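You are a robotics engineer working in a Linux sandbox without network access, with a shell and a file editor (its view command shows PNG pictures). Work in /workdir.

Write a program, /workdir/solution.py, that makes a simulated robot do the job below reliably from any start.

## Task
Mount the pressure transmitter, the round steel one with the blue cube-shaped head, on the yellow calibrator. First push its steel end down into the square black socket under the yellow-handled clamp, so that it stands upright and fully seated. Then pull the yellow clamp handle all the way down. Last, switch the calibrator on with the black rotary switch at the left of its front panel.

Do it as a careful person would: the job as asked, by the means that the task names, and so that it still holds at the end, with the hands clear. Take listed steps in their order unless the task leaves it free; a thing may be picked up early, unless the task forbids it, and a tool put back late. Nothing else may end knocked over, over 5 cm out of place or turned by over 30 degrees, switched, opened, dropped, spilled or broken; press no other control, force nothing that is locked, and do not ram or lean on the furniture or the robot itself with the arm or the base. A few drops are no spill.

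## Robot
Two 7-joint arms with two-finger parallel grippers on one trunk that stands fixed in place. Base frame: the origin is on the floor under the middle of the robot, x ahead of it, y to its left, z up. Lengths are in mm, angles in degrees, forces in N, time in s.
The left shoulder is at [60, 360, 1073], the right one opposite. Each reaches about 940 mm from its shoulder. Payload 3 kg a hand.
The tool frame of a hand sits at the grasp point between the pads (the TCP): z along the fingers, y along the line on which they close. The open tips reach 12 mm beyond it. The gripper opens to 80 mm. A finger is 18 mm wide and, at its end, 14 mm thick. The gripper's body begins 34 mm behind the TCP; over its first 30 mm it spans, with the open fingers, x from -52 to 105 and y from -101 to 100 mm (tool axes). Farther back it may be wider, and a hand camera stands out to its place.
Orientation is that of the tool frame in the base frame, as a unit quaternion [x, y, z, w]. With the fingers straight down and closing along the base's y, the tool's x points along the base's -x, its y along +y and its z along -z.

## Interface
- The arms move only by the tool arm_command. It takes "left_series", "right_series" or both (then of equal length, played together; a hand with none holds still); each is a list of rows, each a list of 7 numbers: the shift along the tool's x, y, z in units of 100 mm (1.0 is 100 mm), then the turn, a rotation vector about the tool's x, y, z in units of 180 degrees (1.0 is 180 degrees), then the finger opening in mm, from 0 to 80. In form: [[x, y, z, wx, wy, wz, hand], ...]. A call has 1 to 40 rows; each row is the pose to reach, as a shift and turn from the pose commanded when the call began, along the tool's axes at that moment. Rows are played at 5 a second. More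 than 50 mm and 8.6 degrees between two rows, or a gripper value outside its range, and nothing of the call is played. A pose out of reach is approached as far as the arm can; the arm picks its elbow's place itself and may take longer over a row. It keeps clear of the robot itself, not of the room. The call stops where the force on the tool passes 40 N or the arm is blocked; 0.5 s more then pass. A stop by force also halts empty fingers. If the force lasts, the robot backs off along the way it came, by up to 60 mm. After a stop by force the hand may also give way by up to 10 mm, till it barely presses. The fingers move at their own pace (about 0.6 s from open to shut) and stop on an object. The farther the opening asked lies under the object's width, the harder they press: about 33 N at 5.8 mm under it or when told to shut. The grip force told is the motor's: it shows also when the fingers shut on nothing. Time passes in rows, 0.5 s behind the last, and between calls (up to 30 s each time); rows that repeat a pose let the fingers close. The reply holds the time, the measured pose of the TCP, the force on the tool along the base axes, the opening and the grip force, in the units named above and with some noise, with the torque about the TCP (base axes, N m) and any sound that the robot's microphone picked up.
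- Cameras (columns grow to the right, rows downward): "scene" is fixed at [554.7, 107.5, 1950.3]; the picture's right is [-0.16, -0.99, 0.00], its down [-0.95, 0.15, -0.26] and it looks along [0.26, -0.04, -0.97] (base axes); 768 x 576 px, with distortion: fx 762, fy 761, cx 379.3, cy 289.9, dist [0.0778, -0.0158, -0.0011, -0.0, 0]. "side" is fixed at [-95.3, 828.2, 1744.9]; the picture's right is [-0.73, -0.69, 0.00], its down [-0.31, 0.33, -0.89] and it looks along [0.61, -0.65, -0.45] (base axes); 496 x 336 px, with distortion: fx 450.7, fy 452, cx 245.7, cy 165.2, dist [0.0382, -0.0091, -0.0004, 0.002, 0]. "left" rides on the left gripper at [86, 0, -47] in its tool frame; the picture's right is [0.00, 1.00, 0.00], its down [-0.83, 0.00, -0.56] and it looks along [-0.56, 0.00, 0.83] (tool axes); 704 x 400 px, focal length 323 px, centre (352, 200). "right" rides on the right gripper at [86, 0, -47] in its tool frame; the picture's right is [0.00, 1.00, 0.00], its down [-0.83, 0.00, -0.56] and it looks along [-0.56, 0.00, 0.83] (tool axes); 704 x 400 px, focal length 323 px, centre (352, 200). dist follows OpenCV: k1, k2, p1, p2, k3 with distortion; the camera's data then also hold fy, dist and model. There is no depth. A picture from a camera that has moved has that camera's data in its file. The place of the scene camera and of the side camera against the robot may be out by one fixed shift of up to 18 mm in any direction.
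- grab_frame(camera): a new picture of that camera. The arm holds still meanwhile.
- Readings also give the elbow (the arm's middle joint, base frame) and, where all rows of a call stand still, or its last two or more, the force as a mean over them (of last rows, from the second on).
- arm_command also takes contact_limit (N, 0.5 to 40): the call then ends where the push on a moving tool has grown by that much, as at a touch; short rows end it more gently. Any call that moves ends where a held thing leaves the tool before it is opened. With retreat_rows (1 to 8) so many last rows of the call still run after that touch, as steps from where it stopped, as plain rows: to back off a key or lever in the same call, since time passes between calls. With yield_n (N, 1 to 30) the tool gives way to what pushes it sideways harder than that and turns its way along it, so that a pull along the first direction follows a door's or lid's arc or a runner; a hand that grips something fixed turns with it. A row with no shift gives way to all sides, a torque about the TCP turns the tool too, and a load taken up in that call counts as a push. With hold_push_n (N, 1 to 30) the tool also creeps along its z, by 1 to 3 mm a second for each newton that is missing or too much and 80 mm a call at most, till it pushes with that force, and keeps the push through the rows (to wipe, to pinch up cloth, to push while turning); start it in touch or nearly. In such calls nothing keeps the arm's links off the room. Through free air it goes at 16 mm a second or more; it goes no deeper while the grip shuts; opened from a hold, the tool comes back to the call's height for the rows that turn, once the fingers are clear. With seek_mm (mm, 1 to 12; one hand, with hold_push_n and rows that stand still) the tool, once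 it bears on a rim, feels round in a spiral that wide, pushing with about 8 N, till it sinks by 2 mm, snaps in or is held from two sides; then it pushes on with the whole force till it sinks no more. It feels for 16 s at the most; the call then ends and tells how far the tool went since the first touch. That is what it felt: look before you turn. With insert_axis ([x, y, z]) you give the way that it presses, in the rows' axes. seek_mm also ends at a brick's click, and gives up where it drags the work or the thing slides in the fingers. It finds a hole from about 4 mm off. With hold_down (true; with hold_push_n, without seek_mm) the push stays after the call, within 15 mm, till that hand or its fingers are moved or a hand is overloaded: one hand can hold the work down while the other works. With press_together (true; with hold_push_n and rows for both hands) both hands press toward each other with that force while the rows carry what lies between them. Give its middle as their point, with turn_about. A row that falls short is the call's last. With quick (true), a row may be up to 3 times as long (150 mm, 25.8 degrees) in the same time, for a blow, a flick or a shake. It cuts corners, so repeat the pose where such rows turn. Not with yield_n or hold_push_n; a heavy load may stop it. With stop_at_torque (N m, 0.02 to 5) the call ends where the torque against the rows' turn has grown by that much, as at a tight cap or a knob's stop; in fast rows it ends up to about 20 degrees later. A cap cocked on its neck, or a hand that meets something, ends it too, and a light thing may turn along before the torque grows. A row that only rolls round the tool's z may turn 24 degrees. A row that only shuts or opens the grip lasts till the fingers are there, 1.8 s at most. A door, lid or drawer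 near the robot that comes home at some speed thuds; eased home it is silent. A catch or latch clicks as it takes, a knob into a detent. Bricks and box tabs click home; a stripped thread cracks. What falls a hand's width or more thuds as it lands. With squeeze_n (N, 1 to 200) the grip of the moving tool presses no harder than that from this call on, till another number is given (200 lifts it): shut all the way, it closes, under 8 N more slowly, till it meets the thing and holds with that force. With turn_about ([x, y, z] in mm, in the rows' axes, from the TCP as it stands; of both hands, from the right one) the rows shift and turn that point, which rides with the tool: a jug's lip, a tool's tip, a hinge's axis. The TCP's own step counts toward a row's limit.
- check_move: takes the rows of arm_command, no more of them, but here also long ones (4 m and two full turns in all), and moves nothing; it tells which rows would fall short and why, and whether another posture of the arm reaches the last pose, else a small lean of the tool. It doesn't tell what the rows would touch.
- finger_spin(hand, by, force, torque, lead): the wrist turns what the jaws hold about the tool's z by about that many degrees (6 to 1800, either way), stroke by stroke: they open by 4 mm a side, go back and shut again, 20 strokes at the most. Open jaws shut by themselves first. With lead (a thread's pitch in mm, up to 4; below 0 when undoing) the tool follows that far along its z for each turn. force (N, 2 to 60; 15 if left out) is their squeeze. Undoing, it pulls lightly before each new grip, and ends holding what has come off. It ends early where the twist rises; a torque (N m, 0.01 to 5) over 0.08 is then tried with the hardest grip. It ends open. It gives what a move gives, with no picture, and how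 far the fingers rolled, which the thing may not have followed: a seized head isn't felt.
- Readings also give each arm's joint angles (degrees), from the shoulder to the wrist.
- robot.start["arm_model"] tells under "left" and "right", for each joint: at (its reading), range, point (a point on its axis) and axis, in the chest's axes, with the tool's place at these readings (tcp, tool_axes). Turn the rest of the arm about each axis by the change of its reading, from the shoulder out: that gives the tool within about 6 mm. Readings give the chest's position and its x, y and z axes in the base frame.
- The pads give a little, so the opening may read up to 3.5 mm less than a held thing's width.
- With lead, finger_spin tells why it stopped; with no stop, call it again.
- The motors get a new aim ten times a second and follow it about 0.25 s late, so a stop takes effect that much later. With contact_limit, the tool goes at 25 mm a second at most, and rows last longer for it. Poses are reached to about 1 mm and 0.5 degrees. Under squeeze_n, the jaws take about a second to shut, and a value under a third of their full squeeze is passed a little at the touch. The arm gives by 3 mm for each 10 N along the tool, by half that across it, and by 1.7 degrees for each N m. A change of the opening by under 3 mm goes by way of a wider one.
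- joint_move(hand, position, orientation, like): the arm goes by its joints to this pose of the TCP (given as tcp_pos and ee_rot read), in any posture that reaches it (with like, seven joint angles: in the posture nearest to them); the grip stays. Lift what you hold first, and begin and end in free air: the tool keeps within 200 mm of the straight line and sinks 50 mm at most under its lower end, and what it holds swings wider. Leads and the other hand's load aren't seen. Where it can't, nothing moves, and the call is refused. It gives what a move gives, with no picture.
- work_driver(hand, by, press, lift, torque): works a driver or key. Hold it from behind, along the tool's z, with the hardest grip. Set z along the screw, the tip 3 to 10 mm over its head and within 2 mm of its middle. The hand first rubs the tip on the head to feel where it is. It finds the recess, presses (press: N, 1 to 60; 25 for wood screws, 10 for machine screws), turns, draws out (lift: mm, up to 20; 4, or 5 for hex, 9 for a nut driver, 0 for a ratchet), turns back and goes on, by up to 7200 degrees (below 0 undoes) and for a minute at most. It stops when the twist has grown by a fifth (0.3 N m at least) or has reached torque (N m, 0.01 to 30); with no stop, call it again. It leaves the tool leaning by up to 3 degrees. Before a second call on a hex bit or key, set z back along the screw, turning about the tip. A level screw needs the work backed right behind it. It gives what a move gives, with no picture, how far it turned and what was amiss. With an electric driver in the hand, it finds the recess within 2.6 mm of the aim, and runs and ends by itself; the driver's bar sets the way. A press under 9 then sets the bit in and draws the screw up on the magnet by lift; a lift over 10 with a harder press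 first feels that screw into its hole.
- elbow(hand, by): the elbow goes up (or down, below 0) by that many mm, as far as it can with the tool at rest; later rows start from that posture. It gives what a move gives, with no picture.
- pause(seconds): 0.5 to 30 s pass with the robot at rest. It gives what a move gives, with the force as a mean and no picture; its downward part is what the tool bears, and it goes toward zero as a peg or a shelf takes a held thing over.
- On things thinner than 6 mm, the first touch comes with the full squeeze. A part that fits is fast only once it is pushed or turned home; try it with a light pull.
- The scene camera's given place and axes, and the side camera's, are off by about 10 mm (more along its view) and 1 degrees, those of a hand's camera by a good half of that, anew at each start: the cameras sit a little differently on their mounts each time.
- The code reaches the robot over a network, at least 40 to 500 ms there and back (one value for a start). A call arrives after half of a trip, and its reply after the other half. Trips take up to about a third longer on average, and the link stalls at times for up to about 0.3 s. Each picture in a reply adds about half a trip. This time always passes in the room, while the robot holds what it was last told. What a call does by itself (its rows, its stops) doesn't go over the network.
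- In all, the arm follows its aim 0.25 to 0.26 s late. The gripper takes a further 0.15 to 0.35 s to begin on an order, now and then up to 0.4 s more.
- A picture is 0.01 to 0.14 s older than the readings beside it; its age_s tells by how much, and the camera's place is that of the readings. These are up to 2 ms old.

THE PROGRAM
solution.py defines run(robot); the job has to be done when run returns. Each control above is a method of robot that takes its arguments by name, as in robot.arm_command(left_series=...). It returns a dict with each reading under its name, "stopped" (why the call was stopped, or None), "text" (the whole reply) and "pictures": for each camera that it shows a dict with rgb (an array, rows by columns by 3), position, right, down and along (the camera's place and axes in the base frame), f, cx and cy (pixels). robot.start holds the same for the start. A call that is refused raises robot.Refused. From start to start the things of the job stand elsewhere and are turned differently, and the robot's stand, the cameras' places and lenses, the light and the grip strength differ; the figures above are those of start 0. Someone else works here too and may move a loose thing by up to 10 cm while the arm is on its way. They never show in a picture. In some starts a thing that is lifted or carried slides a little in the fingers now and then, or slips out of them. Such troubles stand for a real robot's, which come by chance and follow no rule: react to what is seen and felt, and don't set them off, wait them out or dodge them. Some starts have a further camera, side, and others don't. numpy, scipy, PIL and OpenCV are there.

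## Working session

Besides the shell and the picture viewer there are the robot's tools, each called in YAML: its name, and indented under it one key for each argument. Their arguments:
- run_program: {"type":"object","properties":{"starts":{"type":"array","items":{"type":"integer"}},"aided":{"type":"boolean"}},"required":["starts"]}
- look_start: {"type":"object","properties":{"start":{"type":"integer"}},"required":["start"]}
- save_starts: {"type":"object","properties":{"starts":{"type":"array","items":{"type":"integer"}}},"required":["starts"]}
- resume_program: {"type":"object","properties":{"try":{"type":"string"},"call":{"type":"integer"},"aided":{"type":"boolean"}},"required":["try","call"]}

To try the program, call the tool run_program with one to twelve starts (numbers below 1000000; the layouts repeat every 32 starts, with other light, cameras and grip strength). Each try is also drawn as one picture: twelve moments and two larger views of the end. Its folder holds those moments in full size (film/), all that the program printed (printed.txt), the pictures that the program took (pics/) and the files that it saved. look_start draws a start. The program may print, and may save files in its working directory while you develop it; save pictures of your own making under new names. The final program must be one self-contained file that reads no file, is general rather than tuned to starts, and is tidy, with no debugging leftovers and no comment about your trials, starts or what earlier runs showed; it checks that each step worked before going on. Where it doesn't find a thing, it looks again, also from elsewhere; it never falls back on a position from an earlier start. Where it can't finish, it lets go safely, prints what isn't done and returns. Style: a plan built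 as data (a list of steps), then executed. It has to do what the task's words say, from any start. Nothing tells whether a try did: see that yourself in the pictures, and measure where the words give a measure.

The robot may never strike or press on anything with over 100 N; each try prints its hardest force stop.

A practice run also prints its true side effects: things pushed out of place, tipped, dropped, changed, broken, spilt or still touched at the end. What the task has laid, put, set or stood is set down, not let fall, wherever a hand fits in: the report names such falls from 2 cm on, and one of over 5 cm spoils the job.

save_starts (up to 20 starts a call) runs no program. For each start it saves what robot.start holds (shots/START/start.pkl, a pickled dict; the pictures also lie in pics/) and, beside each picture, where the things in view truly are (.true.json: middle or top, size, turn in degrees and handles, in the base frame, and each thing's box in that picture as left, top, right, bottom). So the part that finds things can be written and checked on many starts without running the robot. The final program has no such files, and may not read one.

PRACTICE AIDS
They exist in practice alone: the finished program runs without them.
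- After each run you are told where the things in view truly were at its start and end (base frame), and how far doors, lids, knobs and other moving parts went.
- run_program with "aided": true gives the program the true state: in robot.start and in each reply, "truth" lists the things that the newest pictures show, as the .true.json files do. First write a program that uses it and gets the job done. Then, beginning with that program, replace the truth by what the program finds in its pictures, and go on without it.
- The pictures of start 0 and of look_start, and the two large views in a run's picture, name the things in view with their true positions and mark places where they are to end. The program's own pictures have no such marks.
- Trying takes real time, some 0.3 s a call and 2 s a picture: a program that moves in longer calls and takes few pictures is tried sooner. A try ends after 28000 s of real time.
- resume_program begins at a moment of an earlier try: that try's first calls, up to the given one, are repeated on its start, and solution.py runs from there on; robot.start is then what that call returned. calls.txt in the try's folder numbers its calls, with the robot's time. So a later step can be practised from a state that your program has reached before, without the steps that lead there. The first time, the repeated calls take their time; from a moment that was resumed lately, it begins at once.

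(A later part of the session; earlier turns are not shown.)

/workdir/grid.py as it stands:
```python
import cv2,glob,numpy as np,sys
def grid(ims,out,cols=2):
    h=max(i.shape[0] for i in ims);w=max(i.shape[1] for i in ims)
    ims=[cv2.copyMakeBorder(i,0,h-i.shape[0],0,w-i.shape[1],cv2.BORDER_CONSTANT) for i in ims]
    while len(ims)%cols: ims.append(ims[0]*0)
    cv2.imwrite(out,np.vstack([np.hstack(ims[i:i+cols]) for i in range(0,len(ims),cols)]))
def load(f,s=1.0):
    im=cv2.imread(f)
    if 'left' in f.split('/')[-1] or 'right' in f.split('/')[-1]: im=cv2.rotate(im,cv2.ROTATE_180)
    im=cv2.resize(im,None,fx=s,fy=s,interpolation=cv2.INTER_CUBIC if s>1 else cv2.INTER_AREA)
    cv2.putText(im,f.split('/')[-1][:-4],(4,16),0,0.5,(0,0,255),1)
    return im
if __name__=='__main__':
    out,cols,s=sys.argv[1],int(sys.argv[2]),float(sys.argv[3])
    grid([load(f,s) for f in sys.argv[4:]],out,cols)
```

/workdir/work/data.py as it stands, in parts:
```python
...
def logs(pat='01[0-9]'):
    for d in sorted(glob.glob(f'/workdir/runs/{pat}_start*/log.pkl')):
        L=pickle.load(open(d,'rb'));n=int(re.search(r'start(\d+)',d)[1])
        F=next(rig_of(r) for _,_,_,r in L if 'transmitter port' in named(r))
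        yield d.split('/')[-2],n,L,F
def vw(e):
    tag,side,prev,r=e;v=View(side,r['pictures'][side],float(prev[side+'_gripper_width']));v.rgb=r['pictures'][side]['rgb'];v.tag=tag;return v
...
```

```bash
cd /workdir; cat work/data.py; echo ------; cat work/t3.py; echo ------; cat work/t5.py; echo ------; cat work/t6.py; echo -----; cat work/t7.py; echo ----; cat work/ba2.py; echo ---; cat work/t2.py; cat brief.py; ls runs; ls work
```

```text
import sys;sys.path.insert(0,'/workdir')
import glob,pickle,re,cv2
from dev import *
from grid import grid
def logs(pat='01[0-9]'):
    for d in sorted(glob.glob(f'/workdir/runs/{pat}_start*/log.pkl')):
        L=pickle.load(open(d,'rb'));n=int(re.search(r'start(\d+)',d)[1])
        F=next(rig_of(r) for _,_,_,r in L if 'transmitter port' in named(r))
        yield d.split('/')[-2],n,L,F
def vw(e):
    tag,side,prev,r=e;v=View(side,r['pictures'][side],float(prev[side+'_gripper_width']));v.rgb=r['pictures'][side]['rgb'];v.tag=tag;return v
def draw(v,items,s=2,flip=True):
    im=cv2.resize(v.rgb[...,::-1],None,fx=s,fy=s,interpolation=cv2.INTER_CUBIC)
    off=np.arange(-4,4.1,.5)
    for m in items:
        if not len(m.pixels): continue
        miss,tr=nearest_edges(v.edges(m,off),off)
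        for p,n,mi,t,b in zip(m.pixels,m.normals,miss,tr,m.blur):
            c=(0,0,255) if t<.3 else (0,255,0) if abs(mi)<1.5*b else (255,0,255)
            q=((p+.5)*s-.5)*16;cv2.circle(im,tuple(q.astype(int)),22,c,-1,cv2.LINE_AA,4)
            if t>=.3: cv2.line(im,tuple(q.astype(int)),tuple((q+n*mi*s*16).astype(int)),c,1,cv2.LINE_AA,4)
    return cv2.rotate(im,cv2.ROTATE_180) if flip else im
------
from data import *
import time,bench
class R: pass
for n in range(32):
    s,T,F=bench.load(n);F[2,3]=850;r=R();r.start=s;c=Cell(r);e=Eyes(c);out=[]
    for cam in sys.argv[1:]:
        t0=time.time();v=e.view(cam,s);c.transmitter=None
        g=rig_guesses(v);ok=e.find_rig(v)
        if not ok: out.append(f'{cam} NO ({len(g)})');continue
        d=np.linalg.inv(F)@c.rig;m=e.match(v);t1=time.time()
        t=e.search([v]);tt=T['pressure transmitter'];tr=np.linalg.inv(F)@pose(turn(Z,tt['yaw']-90),np.array(tt['centre'])-48*Z)
        out.append(f"{cam} rig {d[:3,3]} {np.degrees(d[1,0]):.1f} sh {m.share:.2f}/{m.count} | "+('item NONE' if t is None else f"item {t[:3,3]-tr[:3,3]} {apart(t,tr)[1]:.0f}")+' '+' '.join(f'{a:.2f}/{b:.2f}' for a,b,_ in e.last)+f' {t1-t0:.1f}s {time.time()-t1:.1f}s')
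    print(n,*out)
------
from data import *
import time,bench,json
class R: pass
BA=pickle.load(open('/workdir/work/ba2.pkl','rb'))
def start_of(name):
    d=f'/workdir/runs/{name}/pics/';n=int(name.split('start')[1]);return bench.load(n)[0]
ims=[]
for name,n,L,F in logs('01[2-9]'):
    r=R();r.start=s=start_of(name);c=Cell(r);e=Eyes(c);v0=e.view('scene',s);assert e.find_rig(v0)
    F=nudged(F,BA[name,'rig']);views=[v0];print('##',name)
    for k,en in enumerate(L):
        v=vw(en);tr=item_of(en[3],F);t0=time.time()
        if k and L[k-1][0]=='pull_clamp': c.lever_angle=85
        if k>2 and tr is not None: c.transmitter=np.linalg.inv(c.rig)@F@tr
        m=e.match(v);e.register(v)
        d=np.linalg.inv(F)@c.rig;ce=e.state[6:].reshape(-1,6)[CAMERAS.index(v.camera)]-BA[name,v.camera]
        o=f'{k} {v.tag[:6]} sh {m.share:.2f}/{m.count} rig {d[:3,3]} {np.degrees(d[1,0]):.2f} cam {ce[:3]} {np.linalg.norm(ce[3:]):.2f}'
        if k<2: views.append(v)
        if k==1:
            t=c.transmitter=e.search(views);tt=next(item_of(x[3],F) for x in L if item_of(x[3],F) is not None)
            o+=(' item NONE' if t is None else f" item {(d@t)[:3,3]-tt[:3,3]} {apart(d@t,tt)[1]:.0f}")+' '+' '.join(f'{a:.2f}/{b:.2f}' for a,b,_ in e.last)
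            cl=e.clutter(views);im=bench.top(s['pictures']['scene'],F,850,.6,(200,-260),(560,-460),2000)
            for lo,hi in cl:
                cv2.rectangle(im,(int((560-lo[1])*.6),int((200-lo[0])*.6)),(int((560-hi[1])*.6),int((200-hi[0])*.6)),(0,0,255),1);cv2.putText(im,str(int(hi[2])),(int((560-lo[1])*.6),int((200-lo[0])*.6)),0,.4,(0,0,255),1)
            ims.append(im)
        elif v.tag in('pick_up','put_down') and tr is not None:
            g=nudged(np.linalg.inv(d)@tr,np.array([1.5,-1,1,1.5,1.5,3]));t,sh=e.refine([v],g,LOOSE_DOUBT);t2,_=e.refine([v],shifted(np.linalg.inv(d)@tr,(2,-2,0)),STANDING_DOUBT)
            o+=f' | loose {(d@t)[:3,3]-tr[:3,3]} tilt {tilt(t):.1f} ang {apart(d@t,tr)[1]:.1f} sh {sh:.2f} lik {e.likeness([v],t[None])[0]:.2f} | stand {(d@t2)[:3,3]-tr[:3,3]} {apart(d@t2,tr)[1]:.1f}'
        if k<6 or m.share<.7 or k==len(L)-1: print(o,f'{time.time()-t0:.1f}s')
grid(ims,'/workdir/work/a.png',3)
------
from data import *
BA=pickle.load(open('/workdir/work/ba2.pkl','rb'))
class R: pass
import bench
want=[a.split(':') for a in sys.argv[1:]];ims=[]
for name,n,L,F in logs('01[2-9]'):
    for k,en in enumerate(L):
        if [str(n),str(k)] not in want: continue
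        r=R();r.start=bench.load(n)[0];c=Cell(r);e=Eyes(c);e.anchor=F;e.state=np.zeros(30);e.state[:6]=BA[name,'rig'];v=vw(en);i=CAMERAS.index(v.camera);e.state[6+6*i:12+6*i]=BA[name,v.camera]
        tr=item_of(en[3],F);t,sh=e.refine([v],tr,LOOSE_DOUBT);b=e.bodies(v);print(n,k,(t-tr)[:3,3],tilt(t),sh)
        for f in(tr,t): ims.append(draw(v,[v.outline(Body(b[0].frame@f,TRANSMITTER_SOLIDS),b)],2)[:,500:900])
grid(ims,'/workdir/work/a.png',6)
-----
from data import *
BA=pickle.load(open('/workdir/work/ba2.pkl','rb'))
ims=[]
# unroll the front of the transmitter at its true pose: columns = views, rows = height
for name,n,L,F in logs('01[2-9]'):
    for k,en in enumerate(L):
        v=vw(en);tr=item_of(en[3],F)
        if tr is None or v.tag not in('pick_up','put_down') or k>5: continue
        T=np.linalg.inv(nudged(v.given,BA[name,v.camera]))@F@tr;eye=np.linalg.inv(T)[:3,3];a=np.arctan2(eye[1],eye[0])
        if np.hypot(*eye[:2])>115: continue
        z=np.arange(100,-6,-.125)[:,None];w=np.arange(-.3,.3,.01)[None]+a
        hexr=18.3/np.cos((w%(np.pi/3))-np.pi/6);sq=15/np.cos(((w+np.pi/4)%(np.pi/2))-np.pi/4)
        r=np.where(z>65.5,sq,np.where(z>15,17.5,hexr));P=np.stack([r*np.cos(w),r*np.sin(w),z+0*w],-1)
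        m=v.project(place(T,P.reshape(-1,3))).reshape(*P.shape[:2],2).astype(np.float32)
        im=cv2.remap(v.rgb[...,::-1].copy(),m[...,0],m[...,1],cv2.INTER_LINEAR);cv2.putText(im,f'{n}:{k}',(2,14),0,.5,(0,0,255),1);cv2.putText(im,f'{eye[2]:.0f}',(2,34),0,.5,(0,0,255),1);ims.append(im)
im=np.hstack(ims)
for z in range(0,100,5): cv2.line(im,(0,(100-z)*8),(3000,(100-z)*8),(0,255,0),1) if z%10==0 else 0;cv2.putText(im,str(z),(30,(100-z)*8),0,.4,(0,0,255),1)
cv2.imwrite('/workdir/work/a.png',im)
----
from data import *
import scipy.sparse as sp,scipy.sparse.linalg as spl,os,json
P0=dict(so_u=32,so_v=28,si_u=24.5,si_v=20.5,s_top=30,s_bot=12,s_r=1.5,
 g_u0=135,g_u1=157,g_v0=102,g_v1=111,g_z0=5,g_z1=151,g_r=3,r_u0=320,r_u1=343,
 l_u=139,l_v0=-54,l_v1=54,l_z0=90,l_z1=120,c_u=240,c_z=181,c_r=7,
 d_u=122,d_v=-68,d_z=50,d_r=14,w_u=130,w_r=12,y_u1=340,y_v=105,y_z=149,
 h_u0=71,h_u1=81,h_r=11,h_z1=361,t_w=15,t_z0=66,t_z1=96,t_r=3,n_x=25,n_z=81,n_r=8,b_r=15,f_r=19,f_z=14,f_z0=0,
 p_x0=-9,p_x1=9,p_y=9,p_z0=-5,p_z1=12)
names=list(P0)
def model(p):
    g=dict(zip(names,p));globals().update(g)
    rig=[block((-so_u,-so_v,s_bot),(-si_u,so_v,s_top),s_r,BLACK),block((si_u,-so_v,s_bot),(so_u,so_v,s_top),s_r,BLACK),
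     *mirrored(block((-so_u,si_v,s_bot),(so_u,so_v,s_top),s_r,BLACK),block((g_u0,g_v0,g_z0),(g_u1,g_v1,g_z1),g_r,BLACK),block((296,105.3,1.6),(r_u1,115,155.5),4.7,BLACK),block((57,13,12),(83,28,166))),
     block((l_u,l_v0,l_z0),(l_u+1,l_v1,l_z1),0,BLACK),rod((c_u,-45,c_z),(c_u,45,c_z),c_r,BLACK),prism((d_u,d_v,d_z),(139,d_v,d_z),d_r,12,BLACK),prism((w_u,75,45),(139,75,45),w_r,12,BLACK),
     block((143,-y_v,4),(y_u1,y_v,y_z),4,YELLOW),block((140,-103,0),(143,103,150)),block((116,62,29),(130,88,61)),block((55,-38,120),(85,38,168))]
    lev=[rod((h_u0,0,300),(h_u1,0,h_z1),h_r,YELLOW),*[block(*b) for b in LEVER]]
    it=[block((-t_w,-t_w,t_z0),(t_w,t_w,t_z1),t_r,BLUE),prism((15,0,81),(21,0,81),7,8,HIDING),prism((0,0,f_z),(0,0,t_z0),b_r,16,STEEL),prism((0,0,f_z0),(0,0,f_z),f_r,6,STEEL,30)]
    return dict(rig=rig,lev=lev,it=it,pad=block((p_x0,2,p_z0),(p_x1,p_y,p_z1),0,BLACK))
def solids(M,k,v): return finger_solids(v.opening,M['pad']) if k=='pad' else M[k]
FING=[block((-9,0,-9),(9,14,12)),block((-10.5,8,-40),(10.5,24,-9))]
V=[];idx={};N=len(names);sig=[6.]*N
def var(key,s):
    global N
    if key not in idx: idx[key]=np.arange(N,N+len(s));N+=len(s);sig.extend(s)
    return idx[key]
for name,n,L,F in logs("01[2-9]"):
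    for k,e in enumerate(L):
        v=vw(e);v.name,v.k,v.F,v.t=name,k,F,item_of(e[3],F);T=named(e[3])
        v.lev=T['transmitter clamp'].get('angle',T['transmitter clamp'].get('turned_to')) if 'transmitter clamp' in T else None
        v.up=v.tag in('look_at','pick_up','put_down') and not any(x[0]=='pull_clamp' for x in L[:k]) or (v.tag=='pull_clamp' and L[k+1][0]=='pull_clamp')
        if v.t is not None and T['pressure transmitter']['tilt']>0.6: v.t=None;continue
        v.ii=np.r_[var((name,'rig'),[.35,.35,.01,.002,.002,.01]),var((name,e[1]),[4,4,4,.4,.4,.4]),var((name,k,'it'),[.4,.4,.3,.15,.15,.4]),var((name,k,'open'),[.15])]
        V.append(v)
sig=np.array(sig);x0=np.zeros(N);x0[:len(names)]=list(P0.values());x=x0.copy()
if os.path.exists('/workdir/work/ba2.pkl'):
    old=pickle.load(open('/workdir/work/ba2.pkl','rb'))
    for k,i in idx.items():
        if k in old: x[i]=old[k]
    for i,k in enumerate(names): x[i]=old.get(k,x[i])
for a in sys.argv[3:]:
    k,val=a.split('=');x[names.index(k)]=float(val)
def frames(v,s):
    cam=np.linalg.inv(nudged(v.given,s[6:12]));rig=cam@nudged(v.F,s[:6])
    f=dict(rig=rig,pad=np.linalg.inv(nudged(CAMERA,s[6:12])),lev=rig@lever_at(0 if v.up else 85))
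    if v.t is not None: f['it']=nudged(cam@v.F@v.t,s[12:18])
    return f
def marks(v,M,f):
    out={};v.screens=[(f['it'],M['it'])] if 'it' in f else []
    m=v.outline(f['pad'],solids(M,'pad',v));keep=np.abs(m.points[:,1])>v.opening/2+2.2;out['pad']=Marks(*[a[keep] for a in m])
    base=[(f['pad'],finger_solids(v.opening,*FING))]
    for k in f:
        if k!='pad':
            v.screens=base+[(f[j],M[j]) for j in f if j not in(k,'pad')];out[k]=v.outline(f[k],M[k])
    return out
if __name__=='__main__':
  for it,R in enumerate(map(float,sys.argv[1].split(','))):
    M=model(x[:len(names)]);Ms=[model(x[:len(names)]+.01*d) for d in np.eye(len(names))]
    H=np.diag(1/sig**2);g=(x0-x)/sig**2;stat={}
    for v in V:
        s=x[v.ii];f=frames(v,s);fs=[frames(v,s+.01*d) for d in np.eye(len(s))[:18]]
        for k,m in marks(v,M,f).items():
            if not len(m.pixels): continue
            off=np.arange(-2*R-1,2*R+1.1,.5);S=v.edges(m,off);miss,tr=nearest_edges(S,off*2.5/max(R*1.3,2.5));miss*=max(R*1.3,2.5)/2.5
            J=np.zeros((len(miss),len(names)+len(s)))
            for j,ff in enumerate(fs): J[:,len(names)+j]=((v.project(place(ff[k],m.points))-m.pixels)*m.normals).sum(1)*100
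            pc=place(f[k],m.points);n3=unit(np.c_[m.normals,-(m.normals*pc[:,:2]/pc[:,2:]).sum(1)])@f[k][:3,:3]
            gain=np.stack([((v.project(place(f[k],m.points+.01*d))-m.pixels)*m.normals).sum(1)*100 for d in np.eye(3)],1)
            if k=='pad': J[:,-1]=gain[:,1]*np.sign(m.points[:,1])/2;miss=miss-J[:,-1]*s[-1]
            S0=solids(M,k,v);S1=[solids(m2,k,v) for m2 in Ms]
            for o in set(m.owners):
                sel=m.owners==o;so=S0[o];core=m.points[sel]-so.radius*n3[sel]
                W=np.c_[core,np.ones(sel.sum())]@np.linalg.pinv(np.c_[so.corners,np.ones(len(so.corners))],1e-9)
                for j in range(len(names)):
                    dc=S1[j][o].corners-so.corners;dr=S1[j][o].radius-so.radius
                    if dr or dc.any(): J[sel,j]=((W@dc+dr*n3[sel])*gain[sel]).sum(1)*100
                stat.setdefault((k,o),[]).append(np.c_[miss[sel],tr[sel]])
            w=tr/(1+(miss/(R*.6*m.blur/.9))**2)**2/(2*m.blur)**2*np.where(m.colours==STEEL,.3,1)
            ii=np.r_[np.arange(len(names)),v.ii];H[np.ix_(ii,ii)]+=(J.T*w)@J;g[ii]+=(J.T*w)@miss
    x=x+np.linalg.solve(H,g)*float(sys.argv[2])
  sd=np.sqrt(np.diag(np.linalg.inv(H)))
  print(' '.join(f'{k}={x[i]:.1f}({sd[i]:.1f})' for i,k in enumerate(names)))
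  for k in sorted(stat):
    a=np.vstack(stat[k]);ok=a[:,1]>.3;print(k[0],k[1],len(a),'found %.2f in1 %.2f med %.2f'%(ok.mean(),(ok&(abs(a[:,0])<1)).mean(),np.median(abs(a[ok,0]))),end=' | ')
  print()
  for k,i in idx.items():
    if k[1] in('left','right'): print(k,x[i][:3].round(1),x[i][3:].round(2).tolist(),x[idx[k[0],'rig']][:2].round(1))
  pickle.dump({**{k:x[i] for k,i in idx.items()},**dict(zip(names,x))},open('/workdir/work/ba2.pkl','wb'))
---
import sys;want=[a.split(':') for a in sys.argv[1:]];sys.argv=sys.argv[:1]
from ba2 import *
M=model(x[:len(names)]);ims=[]
for v in V:
    if [v.name.split('start')[1],str(v.k)] in want: ims.append(draw(v,marks(v,M,frames(v,x[v.ii])).values(),1.4))
grid(ims,'/workdir/work/a.png',2)
import sys,glob,re
for n in sys.argv[1:]:
  for d in sorted(glob.glob(f'/workdir/runs/{n}_start*')):
    print('#####',d.split('/')[-1])
    for l in open(d+'/printed.txt'):
        l=l.rstrip()
        if any(k in l for k in('TROUBLE','Trace','Error','heard','out of reach','left the','held thing','slip','not done','Not done')) or ('stopped' in l and 'as much as was asked' not in l): print('  ',re.sub(r' M \[[^]]*\]','',l)[:260])
003_start31
004_start31
005_start31
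006_start31
007_start31
008_start31
009_start31
010_start25
011_start29
012_start0
012_start13
012_start5
012_start7
013_start1
013_start10
013_start2
013_start3
013_start4
013_start6
013_start8
013_start9
a.png
b.png
ba2.pkl
ba2.py
col.py
data.py
errs.pkl
he31.npy
m0.png
m1.png
m2.png
o0.txt
o1.txt
rigs.py
t1.py
t2.py
t3.py
t4.py
t5.py
t6.py
t7.py
z.py
```

```bash
cd /workdir/work; time python t5.py 2>&1 | cut -c1-220
```

```text
Traceback (most recent call last):
  File "/workdir/work/t5.py", line 9, in <module>
    r=R();r.start=s=start_of(name);c=Cell(r);e=Eyes(c);v0=e.view('scene',s);assert e.find_rig(v0)
                    ~~~~~~~~^^^^^^
  File "/workdir/work/t5.py", line 6, in start_of
    d=f'/workdir/runs/{name}/pics/';n=int(name.split('start')[1]);return bench.load(n)[0]
                                                                         ~~~~~~~~~~^^^
  File "/workdir/bench.py", line 5, in load
    s=pickle.load(open(f'shots/{i}/start.pkl','rb'));T={}
                  ~~~~^^^^^^^^^^^^^^^^^^^^^^^^^^^^^
FileNotFoundError: [Errno 2] No such file or directory: 'shots/0/start.pkl'
real	0m0.528s
user	0m0.664s
sys	0m0.051s
```

```bash
cd /workdir; cat bench.py; time python work/t5.py 2>&1 | cut -c1-220
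```

```text
import pickle,numpy as np,cv2,json,glob
from lib import *
from grid import grid
def load(i):
    s=pickle.load(open(f'shots/{i}/start.pkl','rb'));T={}
    for f in glob.glob(f'shots/{i}/pics/*.true.json'):
        for t in json.load(open(f))['things']: T[t['name']]=t
    po=T['transmitter port'];F=pose(rot(Z,po['yaw']+90),[*po['top'][:2],0])
    return s,T,F
def project(p,X):
    R=np.array([p['right'],p['down'],p['along']]).T
    q=(X-p['position'])@R;x=q[...,0]/q[...,2];y=q[...,1]/q[...,2]
    if 'dist' in p:
        k1,k2,p1,p2,k3=p['dist'];r2=x*x+y*y;g=1+k1*r2+k2*r2*r2+k3*r2**3
        x,y=x*g+2*p1*x*y+p2*(r2+2*x*x),y*g+p1*(r2+2*y*y)+2*p2*x*y
    return np.stack([x*p['f']+p['cx']-.5,y*p.get('fy',p['f'])+p['cy']-.5],-1)
def top(p,F,z,s=1.2,ur=(420,-260),vr=(800,-560),step=50):
    a=np.arange(vr[0],vr[1],-1/s);b=np.arange(ur[0],ur[1],-1/s)
    X=np.zeros((len(b),len(a),3));X[...,0]=b[:,None];X[...,1]=a;X[...,2]=z
    m=project(p,X@F[:3,:3].T+F[:3,3]).astype(np.float32)
    im=cv2.remap(p['rgb'][...,::-1].copy(),m[...,0],m[...,1],cv2.INTER_CUBIC);ov=im.copy()
    for t in range(-600,900,step):
        x=int((vr[0]-t)*s);cv2.line(ov,(x,0),(x,2000),(0,255,0),1);cv2.putText(im,str(t),(x,12),0,0.4,(0,0,255),1)
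        y=int((ur[0]-t)*s);cv2.line(ov,(0,y),(3000,y),(0,255,0),1);cv2.putText(im,str(t),(0,y),0,0.4,(0,0,255),1)
    return cv2.addWeighted(im,.75,ov,.25,0)
if __name__=='__main__':
    s,T,F=load(14);s2,T2,F2=load(6)
    a=top(s['pictures']['scene'],F,850)
    for i in range(32):
        _,T,Fi=load(i);c=np.linalg.inv(Fi)@np.r_[T['pressure transmitter']['centre'],1]
        x,y=int((800-c[1])*1.2),int((420-c[0])*1.2);g=np.radians(T['pressure transmitter']['yaw']-90-T['transmitter port']['yaw']-90)
        cv2.circle(a,(x,y),5,(0,0,255),-1);cv2.line(a,(x,y),(int(x-25*np.sin(g)),int(y-25*np.cos(g))),(0,0,255),2);cv2.putText(a,str(i),(x+6,y+14),0,0.45,(0,0,0),1)
        sh=[(np.linalg.inv(Fi)@[60,yy,1073,1])[:2].round() for yy in(360,-360)]
        print(i,c[:2].round(),round((np.degrees(g)+180)%360-180),'shoulders',*sh)
    grid([a,top(s2['pictures']['scene'],F2,990)],'work/a.png',1)
## 012_start0
0 look_a sh 0.84/213 rig [-5.6 10.6 -0.5] 0.83 cam [ 4.3 -3.5 -9.4] 0.77 0.2s
1 look_a sh 0.86/253 rig [ 0.9  0.7 -2. ] 0.40 cam [-0.4  0.1 -0.1] 0.39 item [ 0.7  0.5 -1.8] 1 0.89/0.64 0.89/0.63 0.89/0.64 1.8s
2 pick_u sh 0.91/198 rig [ 0.   0.1 -0.4] 0.07 cam [ 0.2 -0.1 -0.4] 0.07 | loose [ 0.4 -0.4  0.2] tilt 0.2 ang 0.8 sh 0.88 lik 0.89 | stand [ 0.7 -0.8  0.1] 0.6 0.2s
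3 pick_u sh 0.91/113 rig [ 0.1  0.1 -0.4] 0.08 cam [ 0.1 -0.  -0.3] 0.06 | loose [-0.5  1.3  1.2] tilt 0.6 ang 1.6 sh 0.65 lik 0.98 | stand [-0.4  1.1  1.1] 0.1 0.3s
4 put_do sh 0.82/137 rig [-0.   0.2 -0.3] 0.07 cam [ 0.1 -0.  -0.3] 0.05 | loose [-1.2  0.9  1.5] tilt 1.0 ang 1.3 sh 0.70 lik 0.93 | stand [-0.9  0.7  1.4] 0.2 0.3s
5 put_do sh 0.93/210 rig [-0.2  0.2 -0.4] 0.08 cam [ 0.1 -0.  -0.2] 0.06 | loose [-3.6  1.3  0.3] tilt 2.0 ang 2.4 sh 0.84 lik 0.94 | stand [ 1.4 -1.3  0. ] 0.1 0.2s
10 switch sh 0.92/222 rig [-0.2  0.2 -0.3] -0.08 cam [ 0.1 -0.  -0.1] 0.08 0.2s
## 012_start13
0 look_a sh 0.89/242 rig [ 0.9  1.  -1.9] 0.15 cam [-0.3  0.2  0.3] 0.21 0.2s
1 look_a sh 0.94/195 rig [ 0.3  0.9 -2.5] 0.21 cam [-0.5  0.4  0.2] 0.36 item [ 1.7  1.  -2.4] 1 0.97/0.72 0.97/0.72 0.97/0.72 2.1s
2 pick_u sh 0.75/264 rig [ 0.1  0.6 -1.8] 0.14 cam [-0.3  0.4  0.2] 0.27 | loose [1.1 4.3 1.1] tilt 3.4 ang 3.5 sh 0.67 lik 0.80 | stand [0.3 0.1 0. ] 0.2 0.3s
3 pick_u sh 0.53/138 rig [ 0.1  0.6 -1.8] 0.14 cam [-0.3  0.4  0.2] 0.27 | loose [ 1.3  8.1 -0.5] tilt 3.7 ang 4.7 sh 0.46 lik 0.68 | stand [0.9 7.2 0. ] 0.6 0.2s
4 put_do sh 0.91/102 rig [ 0.1  0.5 -1.5] 0.13 cam [-0.2  0.3  0.1] 0.24 | loose [ 8.7  2.4 -2.5] tilt 2.4 ang 2.4 sh 0.62 lik 1.09 | stand [1.3 0.1 0.2] 1.9 0.3s
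5 put_do sh 0.96/122 rig [ 0.2  0.5 -1.5] 0.10 cam [-0.2  0.3  0.1] 0.23 | loose [ 5.2  0.4 -1. ] tilt 3.5 ang 3.6 sh 0.80 lik 0.86 | stand [-0.3  0.4 -0.3] 0.8 0.3s
14 switch sh 0.97/188 rig [ 0.1  0.5 -1.3] 0.03 cam [-0.1  0.4  0.2] 0.22 0.2s
## 012_start5
0 look_a sh 0.87/253 rig [ 1.2 -0.6 -3. ] 0.03 cam [ 0.2  0.2 -0.2] 0.33 0.2s
1 look_a sh 0.94/199 rig [ 0.8 -0.6 -3.5] 0.08 cam [ 0.1  0.2 -0.2] 0.36 item [ 0.8 -0.5 -3.3] 1 0.89/0.65 0.89/0.64 0.89/0.64 2.0s
2 pick_u sh 0.90/309 rig [ 0.8 -0.6 -1.8] -0.03 cam [ 0.2 -0.1 -0.3] 0.28 | loose [ 0.5 -0.8 -1.1] tilt 0.9 ang 1.0 sh 0.84 lik 0.90 | stand [ 0.7 -0.6 -0.4] 0.2 0.3s
3 pick_u sh 0.83/178 rig [ 0.9 -0.6 -1.8] -0.04 cam [ 0.2 -0.  -0.3] 0.30 | loose [-0.4 -0.7 -0.2] tilt 1.0 ang 1.2 sh 0.71 lik 1.22 | stand [ 0.  -0.8 -0.1] 1.3 0.3s
4 put_do sh 0.88/182 rig [ 0.8 -0.4 -1.6] 0.01 cam [ 0.1 -0.  -0.2] 0.25 | loose [ 0.1 -1.3 -0.4] tilt 0.5 ang 0.5 sh 0.72 lik 1.19 | stand [ 0.2 -1.3 -0.3] 0.5 0.3s
5 put_do sh 0.92/222 rig [ 0.8 -0.4 -1.6] -0.00 cam [ 0.1 -0.  -0.2] 0.25 | loose [-3.3 -0.9 -0.5] tilt 2.7 ang 4.0 sh 0.87 lik 0.94 | stand [ 1.1 -0.3 -0.4] 0.1 0.3s
10 switch sh 0.57/221 rig [ 1.  -0.3 -1.4] 0.00 cam [0.1 0.2 0.1] 0.07 0.2s
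11 switch sh 0.64/211 rig [ 0.9 -0.3 -1.4] 0.01 cam [0.1 0.1 0.1] 0.07 0.2s
12 switch sh 0.56/234 rig [ 0.9 -0.3 -1.4] 0.01 cam [0.1 0.2 0.1] 0.08 0.2s
## 012_start7
0 look_a sh 0.89/209 rig [1.6 0.8 0.6] 0.12 cam [-0.2 -0.2  0.4] 0.28 0.2s
1 look_a sh 0.95/267 rig [ 0.6  0.1 -0.2] 0.04 cam [0.1 0.1 0.2] 0.10 item [ 0.8 -0.2 -0.2] 2 0.96/0.67 0.96/0.67 0.96/0.67 1.9s
2 pick_u sh 0.92/300 rig [0.2 0.3 0.6] -0.02 cam [ 0.1 -0.   0.1] 0.14 | loose [0.7 0.3 1.1] tilt 1.2 ang 2.7 sh 0.75 lik 1.03 | stand [2.  0.5 0.6] 1.5 0.3s
3 pick_u sh 0.79/204 rig [0.1 0.3 0.7] -0.01 cam [0.1 0.  0.1] 0.15 | loose [2.7 0.1 2.7] tilt 1.8 ang 2.0 sh 0.67 lik 0.96 | stand [0.9 0.4 2. ] 1.2 0.3s
4 put_do sh 0.79/236 rig [0.1 0.2 0.7] -0.05 cam [ 0.2 -0.   0.2] 0.17 | loose [ 0.3 -0.7  2. ] tilt 0.7 ang 0.9 sh 0.80 lik 0.93 | stand [ 0.4 -0.4  1.7] 2.6 0.3s
5 put_do sh 0.88/241 rig [0.1 0.2 0.7] -0.04 cam [ 0.1 -0.   0.1] 0.16 | loose [-0.9 -0.   1.3] tilt 2.4 ang 2.5 sh 0.89 lik 0.87 | stand [1.9 0.4 0.6] 0.6 0.3s
10 switch sh 0.94/261 rig [-0.   0.2  0.6] -0.04 cam [ 0.1 -0.   0.1] 0.12 0.2s
## 013_start1
0 look_a sh 0.94/237 rig [ 0.3 -1.7 -1. ] -0.43 cam [0.8 0.3 0.3] 0.44 0.2s
1 look_a sh 0.94/277 rig [ 0.2 -0.1 -0.5] -0.09 cam [0.1 0.2 0.3] 0.11 item [-0.2  0.1 -0.2] 0 0.82/0.75 0.82/0.75 0.82/0.74 2.2s
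2 pick_u sh 0.94/274 rig [ 0.2 -0.1  0.4] -0.02 cam [-0.   0.   0.2] 0.07 | loose [ 1.  -2.2  1.1] tilt 1.4 ang 1.4 sh 0.83 lik 0.83 | stand [ 0.8 -1.9  0.7] 0.2 0.3s
3 pick_u sh 0.93/219 rig [ 0.2 -0.1  0.5] 0.00 cam [-0.   0.   0.2] 0.08 | loose [-0.1  0.1  1.8] tilt 0.1 ang 0.8 sh 0.75 lik 1.16 | stand [-0.2  0.2  1.5] 0.4 0.3s
4 put_do sh 0.91/128 rig [ 0.1 -0.1  0.4] 0.03 cam [-0.1  0.1  0.2] 0.06 | loose [-0.9  0.   2. ] tilt 0.3 ang 0.9 sh 0.69 lik 1.10 | stand [-0.5  0.   0. ] 1.3 0.3s
5 put_do sh 0.93/222 rig [0.1 0.  0.4] 0.03 cam [-0.1  0.   0.2] 0.06 | loose [ 3.8 -2.3  1.7] tilt 2.1 ang 2.2 sh 0.95 lik 1.00 | stand [ 3.4 -1.9  1. ] 0.6 0.3s
10 switch sh 0.97/241 rig [0.1 0.1 0.4] -0.04 cam [-0.   0.   0.1] 0.05 0.2s
## 013_start10
0 look_a sh 0.93/196 rig [-0.9 -0.8 -1.4] 0.13 cam [ 0.2  0.4 -0.1] 0.26 0.2s
1 look_a sh 0.93/256 rig [ 0.4  0.1 -0.3] 0.20 cam [-0.3  0.1  0.1] 0.15 item [-0.5 -0.7 -0.1] 0 0.88/0.64 0.88/0.65 0.88/0.64 2.4s
2 pick_u sh 0.93/193 rig [0.5 0.3 0.2] 0.22 cam [-0.4  0.   0.1] 0.19 | loose [-1.2  2.2  0.5] tilt 1.8 ang 2.0 sh 0.60 lik 0.86 | stand [ 0.1 -2.7  0.3] 0.8 0.3s
3 pick_u sh 0.97/114 rig [0.5 0.3 0.6] 0.17 cam [-0.3 -0.   0.1] 0.20 | loose [-0.4 -1.5  2.4] tilt 1.2 ang 3.1 sh 0.66 lik 1.28 | stand [ 0. -1.  2.] 0.9 0.3s
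4 put_do sh 0.97/209 rig [0.1 0.1 0.5] 0.12 cam [-0.1  0.1  0.2] 0.11 | loose [ 0.  -0.1  1.7] tilt 0.3 ang 0.7 sh 0.77 lik 1.26 | stand [ 0.3 -0.2  1.4] 0.1 0.3s
5 put_do sh 0.96/218 rig [0.1 0.1 0.5] 0.13 cam [-0.2  0.1  0.2] 0.11 | loose [ 3.  -2.   0.9] tilt 1.2 ang 2.0 sh 0.89 lik 1.01 | stand [ 2.9 -1.9  0.5] 0.1 0.3s
10 switch sh 0.93/236 rig [-0.2  0.1  0.6] -0.03 cam [-0.1  0.   0.1] 0.08 0.2s
## 013_start2
0 look_a sh 0.94/208 rig [ 0.8  1.  -0.2] 0.22 cam [-0.3  0.2 -0. ] 0.18 0.2s
1 look_a sh 0.94/264 rig [ 0.5  0.6 -0.3] 0.13 cam [-0.1  0.2 -0. ] 0.10 item [ 1.3  1.  -0.2] 0 0.88/0.62 0.88/0.62 0.88/0.60 2.7s
2 pick_u sh 0.96/206 rig [0.1 0.5 0.1] 0.03 cam [ 0.1  0.2 -0.1] 0.10 | loose [-0.7 -3.3 -0.4] tilt 2.1 ang 2.2 sh 0.67 lik 0.68 | stand [-0.4 -1.9 -0.3] 2.1 0.3s
3 pick_u sh 0.93/137 rig [0.  0.6 0.5] -0.04 cam [ 0.1  0.1 -0.1] 0.12 | loose [-0.2 -2.2  0.9] tilt 1.6 ang 2.3 sh 0.65 lik 1.11 | stand [-0.  -0.7  0.9] 1.8 0.4s
4 put_do sh 0.89/245 rig [-0.   0.3  0.3] -0.03 cam [0.1 0.1 0. ] 0.11 | loose [-0.2  0.3  1.1] tilt 0.6 ang 0.6 sh 0.88 lik 1.16 | stand [0.4 0.2 0.8] 0.3 0.4s
5 put_do sh 0.91/252 rig [-0.   0.3  0.4] -0.03 cam [0.1 0.1 0. ] 0.11 | loose [-2.9 -0.1  1.4] tilt 1.3 ang 1.7 sh 0.77 lik 0.97 | stand [2.1 0.2 0.6] 0.3 0.3s
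10 switch sh 0.92/267 rig [-0.   0.2  0.3] -0.03 cam [0.1 0.  0.1] 0.07 0.2s
## 013_start3
0 look_a sh 0.94/220 rig [-1.1 -1.3 -0.7] -0.19 cam [ 0.6  0.2 -0. ] 0.36 0.2s
1 look_a sh 0.92/280 rig [-0.5 -0.  -0.8] 0.00 cam [-0.   0.2  0. ] 0.18 item [-0.6 -0.3 -0.9] 0 0.76/0.61 0.76/0.60 0.76/0.61 2.7s
2 pick_u sh 0.91/162 rig [-0.4 -0.  -1.1] -0.04 cam [0.  0.2 0. ] 0.19 | loose [-0.3 -3.1 -0.2] tilt 2.2 ang 2.2 sh 0.58 lik 0.61 | stand [-0.4 -1.5 -0.1] 1.0 0.3s
3 pick_u sh 0.81/105 rig [-0.2  0.1 -1.1] -0.04 cam [0.  0.3 0. ] 0.19 | loose [  1.2 -15.5   3.6] tilt 11.1 ang 11.4 sh 0.59 lik 1.21 | stand [-0.5 -0.2 -0.6] 0.8 0.3s
4 put_do sh 0.90/196 rig [-0.2 -0.  -1.2] -0.08 cam [0.  0.3 0.1] 0.19 | loose [-0.4 -0.4 -0.8] tilt 0.5 ang 0.6 sh 0.78 lik 1.16 | stand [-0.9 -0.3 -0.5] 0.2 0.4s
5 put_do sh 0.89/243 rig [-0.2 -0.  -1.2] -0.07 cam [0.  0.3 0. ] 0.19 | loose [ 3.6 -1.4 -0.7] tilt 2.4 ang 2.6 sh 0.85 lik 0.93 | stand [-0.1 -0.4 -0.4] 0.6 0.3s
9 switch sh 0.66/232 rig [-0.  -0.1 -0.8] -0.06 cam [-0.   0.2  0.1] 0.10 0.2s
10 switch sh 0.90/250 rig [ 0.  -0.  -0.7] -0.06 cam [-0.1  0.2  0.1] 0.09 0.2s
## 013_start4
0 look_a sh 0.95/218 rig [ 0.1  1.8 -0.1] 0.41 cam [-0.7  0.1 -0.2] 0.39 0.2s
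1 look_a sh 0.96/270 rig [ 0.1  0.2 -0.1] 0.13 cam [-0.   0.  -0.1] 0.06 item [-1.  -3.1 11.9] 0 0.87/0.47 0.84/0.53 0.71/0.28 1.7s
2 pick_u sh 0.93/230 rig [0.1 0.3 0.5] 0.05 cam [-0. -0.  0.] 0.05 | loose [ 0.3 -0.5  0.6] tilt 1.1 ang 1.1 sh 0.89 lik 0.87 | stand [ 0.8 -0.5  0.4] 0.3 0.3s
3 pick_u sh 0.87/155 rig [0.1 0.3 0.4] 0.09 cam [-0.1  0.   0. ] 0.07 | loose [-0.   0.   1.5] tilt 0.4 ang 0.4 sh 0.87 lik 1.06 | stand [ 0.9 -0.1  0.5] 0.2 0.3s
4 put_do sh 0.87/226 rig [-0.   0.3  0.2] 0.08 cam [-0.1  0.1  0. ] 0.05 | loose [-0.8  0.3  2.1] tilt 2.9 ang 3.3 sh 0.83 lik 0.97 | stand [ 1.4 -0.3  0.5] 0.1 0.3s
5 put_do sh 0.90/268 rig [-0.1  0.2  0.2] 0.05 cam [-0.1  0.1  0.1] 0.04 | loose [2.3 0.1 0.1] tilt 0.3 ang 5.1 sh 0.72 lik 0.79 | stand [ 1.5 -0.1  0.2] 0.5 0.3s
10 switch sh 0.95/249 rig [-0.1  0.1  0.3] -0.01 cam [-0.  0.  0.] 0.04 0.2s
## 013_start6
0 look_a sh 0.95/215 rig [ 0.4 -1.2 -1.6] 0.05 cam [0.6 0.2 0. ] 0.29 0.2s
1 look_a sh 0.90/261 rig [-0.8 -0.5 -1.8] 0.08 cam [ 0.4  0.3 -0.1] 0.28 item [-1.2 -0.8 -1.4] 1 0.87/0.70 0.87/0.70 0.87/0.70 2.1s
2 pick_u sh 0.93/184 rig [-0.3 -0.2 -0.7] 0.26 cam [-0.1  0.  -0.2] 0.16 | loose [ 0.  -2.  -0.2] tilt 0.8 ang 1.8 sh 0.64 lik 0.78 | stand [ 0.  -2.7 -0.3] 1.9 0.3s
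3 pick_u sh 1.00/98 rig [-0.3 -0.2 -0.5] 0.24 cam [-0.   0.1 -0.1] 0.14 | loose [-1.2 -1.2  2.2] tilt 1.1 ang 1.7 sh 0.60 lik 0.98 | stand [-0.8  0.4  1.6] 1.4 0.2s
4 troubl sh 0.65/248 rig [-0.2 -0.  -0.6] 0.29 cam [-0.1  0.  -0.3] 0.17 0.2s
5 look_a sh 0.95/216 rig [-0.2 -0.1 -0.6] 0.27 cam [-0.1  0.  -0.2] 0.16 0.2s
6 look_a sh 0.92/262 rig [-0.2 -0.1 -0.6] 0.27 cam [-0.1  0.  -0.2] 0.16 0.2s
## 013_start8
0 look_a sh 0.91/240 rig [ 2.1  1.4 -0.2] -0.11 cam [ 0.2 -0.8  0.3] 0.32 0.2s
1 look_a sh 0.95/182 rig [ 0.8  0.8 -1.4] 0.01 cam [-0.1 -0.4  0. ] 0.10 item [ 0.8  1.4 -1.3] 1 0.88/0.70 0.88/0.71 0.88/0.71 2.3s
2 pick_u sh 0.81/230 rig [ 0.6  0.1 -1.6] -0.23 cam [ 0.4 -0.3  0.1] 0.29 | loose [ 1.5  0.8 -0.3] tilt 0.7 ang 0.9 sh 0.82 lik 1.02 | stand [ 1.2  0.8 -0.3] 0.7 0.2s
3 pick_u sh 0.99/181 rig [ 0.5  0.3 -1.3] -0.22 cam [ 0.3 -0.4  0.2] 0.27 | loose [0.1 1.  0.4] tilt 0.4 ang 0.4 sh 0.74 lik 0.70 | stand [-0.   0.9  0.4] 0.4 0.3s
4 put_do sh 0.90/191 rig [ 0.2  0.5 -1. ] -0.11 cam [ 0.1 -0.4  0.3] 0.19 | loose [-0.4  0.9  0.2] tilt 0.7 ang 1.0 sh 0.77 lik 0.86 | stand [-0.7  0.8  0.2] 0.3 0.3s
5 put_do sh 0.91/222 rig [ 0.3  0.4 -1. ] -0.10 cam [ 0.1 -0.4  0.2] 0.19 | loose [4.1 0.9 0.3] tilt 1.9 ang 2.0 sh 0.91 lik 1.05 | stand [3.  0.9 0. ] 0.3 0.2s
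10 switch sh 0.94/162 rig [ 0.4  0.2 -1. ] -0.13 cam [ 0.1 -0.4  0.3] 0.15 0.1s
## 013_start9
0 look_a sh 0.92/212 rig [ 1.7  0.4 -0.3] 0.11 cam [-0.3 -0.1  0.4] 0.21 0.2s
1 look_a sh 0.91/268 rig [ 0.3 -0.2 -0.9] 0.05 cam [0.  0.2 0.2] 0.06 item [-0.3 -0.4 -0.8] 0 0.80/0.66 0.80/0.66 0.80/0.66 2.2s
2 pick_u sh 0.78/59 rig [ 0.3 -0.2 -0.9] 0.05 cam [0.  0.2 0.2] 0.06 | loose [-0.8 -1.3 -0.2] tilt 1.0 ang 1.0 sh 0.74 lik 0.79 | stand [-1.2 -1.7 -0. ] 0.6 0.2s
3 pick_u sh 0.83/52 rig [ 0.3 -0.2 -0.9] 0.05 cam [0.  0.2 0.2] 0.06 | loose [-0.3  0.1  1.9] tilt 0.5 ang 0.6 sh 0.67 lik 0.86 | stand [-0.1  0.3  1.6] 0.1 0.2s
4 put_do sh 0.90/239 rig [ 0.2  0.  -0.1] 0.01 cam [-0.   0.   0.2] 0.05 | loose [-0.2 -0.2  1.9] tilt 0.4 ang 0.8 sh 0.85 lik 1.08 | stand [ 0.1 -0.2  1.7] 0.8 0.3s
5 put_do sh 0.90/270 rig [ 0.2  0.1 -0.1] 0.01 cam [-0.   0.   0.1] 0.06 | loose [-4.4 -0.4  1.2] tilt 3.3 ang 3.4 sh 0.83 lik 0.88 | stand [ 1.4 -0.   0.4] 0.4 0.3s
10 switch sh 0.91/256 rig [0.1 0.1 0. ] -0.04 cam [0.  0.  0.1] 0.05 0.2s
real	1m8.148s
user	1m48.292s
sys	0m1.140s
```

```bash
cd /workdir; cat > work/t8.py <<'E'
from data import *
ims=[]
for name,n,L,F in logs('01[2-9]'):
    for k in(2,3,4):
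        if len(ims)<24 and n in(0,13,5,7,1,10,3,8):
            v=vw(L[k]);im=cv2.rotate(v.rgb[...,::-1].copy(),cv2.ROTATE_180)[:,222:482].copy();cv2.putText(im,f'{n}:{k}',(2,14),0,.5,(0,0,255),1);ims.append(im)
grid(ims,'/workdir/work/a.png',6)
E
python work/t8.py; grep -h "pick_up\|put_down" runs/013_start4/printed.txt | cut -c1-170
```

```text
l grip<begin<pick_up t 21.0 p [-246.4  202.6  146.8] F [-0.1 -0.6 -0.8] M [0.01, 0.01, -0.02] w 59.9 0.1 q [-26 -38  62 158  -2  34  80] []
l pick_up t 22.7 p [-222.   203.9  108.9] F [-0.2  0.2  0.4] M [-0.02, 0.01, 0.01] w 59.9 0.1 q [-37 -33  70 159  -7  25  83] []
l pick_up t 25.1 p [-203.6  203.7   84.6] F [0.7 0.4 0.1] M [0.01, 0.01, 0.01] w 59.9 0.1 q [-48 -31  78 158 -10  20  85] []
l grip<pick_up<mount t 27.3 p [-203.6  203.7   84.6] F [ 0.4  0.3 -0.5] M [-0.01, 0.0, -0.02] w 30.1 24.7 q [-48 -31  78 158 -10  20  85] []
l put_down t 32.2 p [ -1.3   0.2 121.1] F [-1.1 -0.4 -1.8] M [-0.03, 0.01, 0.0] w 30.1 24.9 q [-120  -40  128  104   -2   32   66] []
l insert<put_down t 40.8 p [  0.8  -0.4 116.7] F [-0.3  1.1  0. ] M [-0.05, -0.02, -0.01] w 30.1 25.3 q [-120  -41  128  104   -1   32   66] ["stopped in row 4 (left hand
l insert<put_down<mount t 45.8 p [ 1.6 -0.2 96.5] F [0.1 0.3 0.9] M [-0.03, 0.06, 0.01] w 30.1 25.1 q [-121  -43  128  104    1   30   66] ['the left tool went since the 
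l put_down<mount t 47.3 p [ 1.6 -0.  96.5] F [0.1 1.  1. ] M [-0.01, 0.04, 0.02] w 30.1 24.6 q [-121  -43  128  104    1   30   66] ["stopped in row 3 (left hand): the fo
l grip<put_down<mount t 49.2 p [ 1.6 -0.  96.5] F [ 0.6 -0.  -0.1] M [0.02, -0.01, 0.0] w 59.9 0.0 q [-121  -43  128  104    1   30   66] []
l put_down t 51.0 p [-40.6  -0.3 157.6] F [ 0.6  0.8 -0.7] M [0.01, 0.01, 0.02] w 59.9 0.0 q [-110  -37  121  107   -2   37   67] []
```

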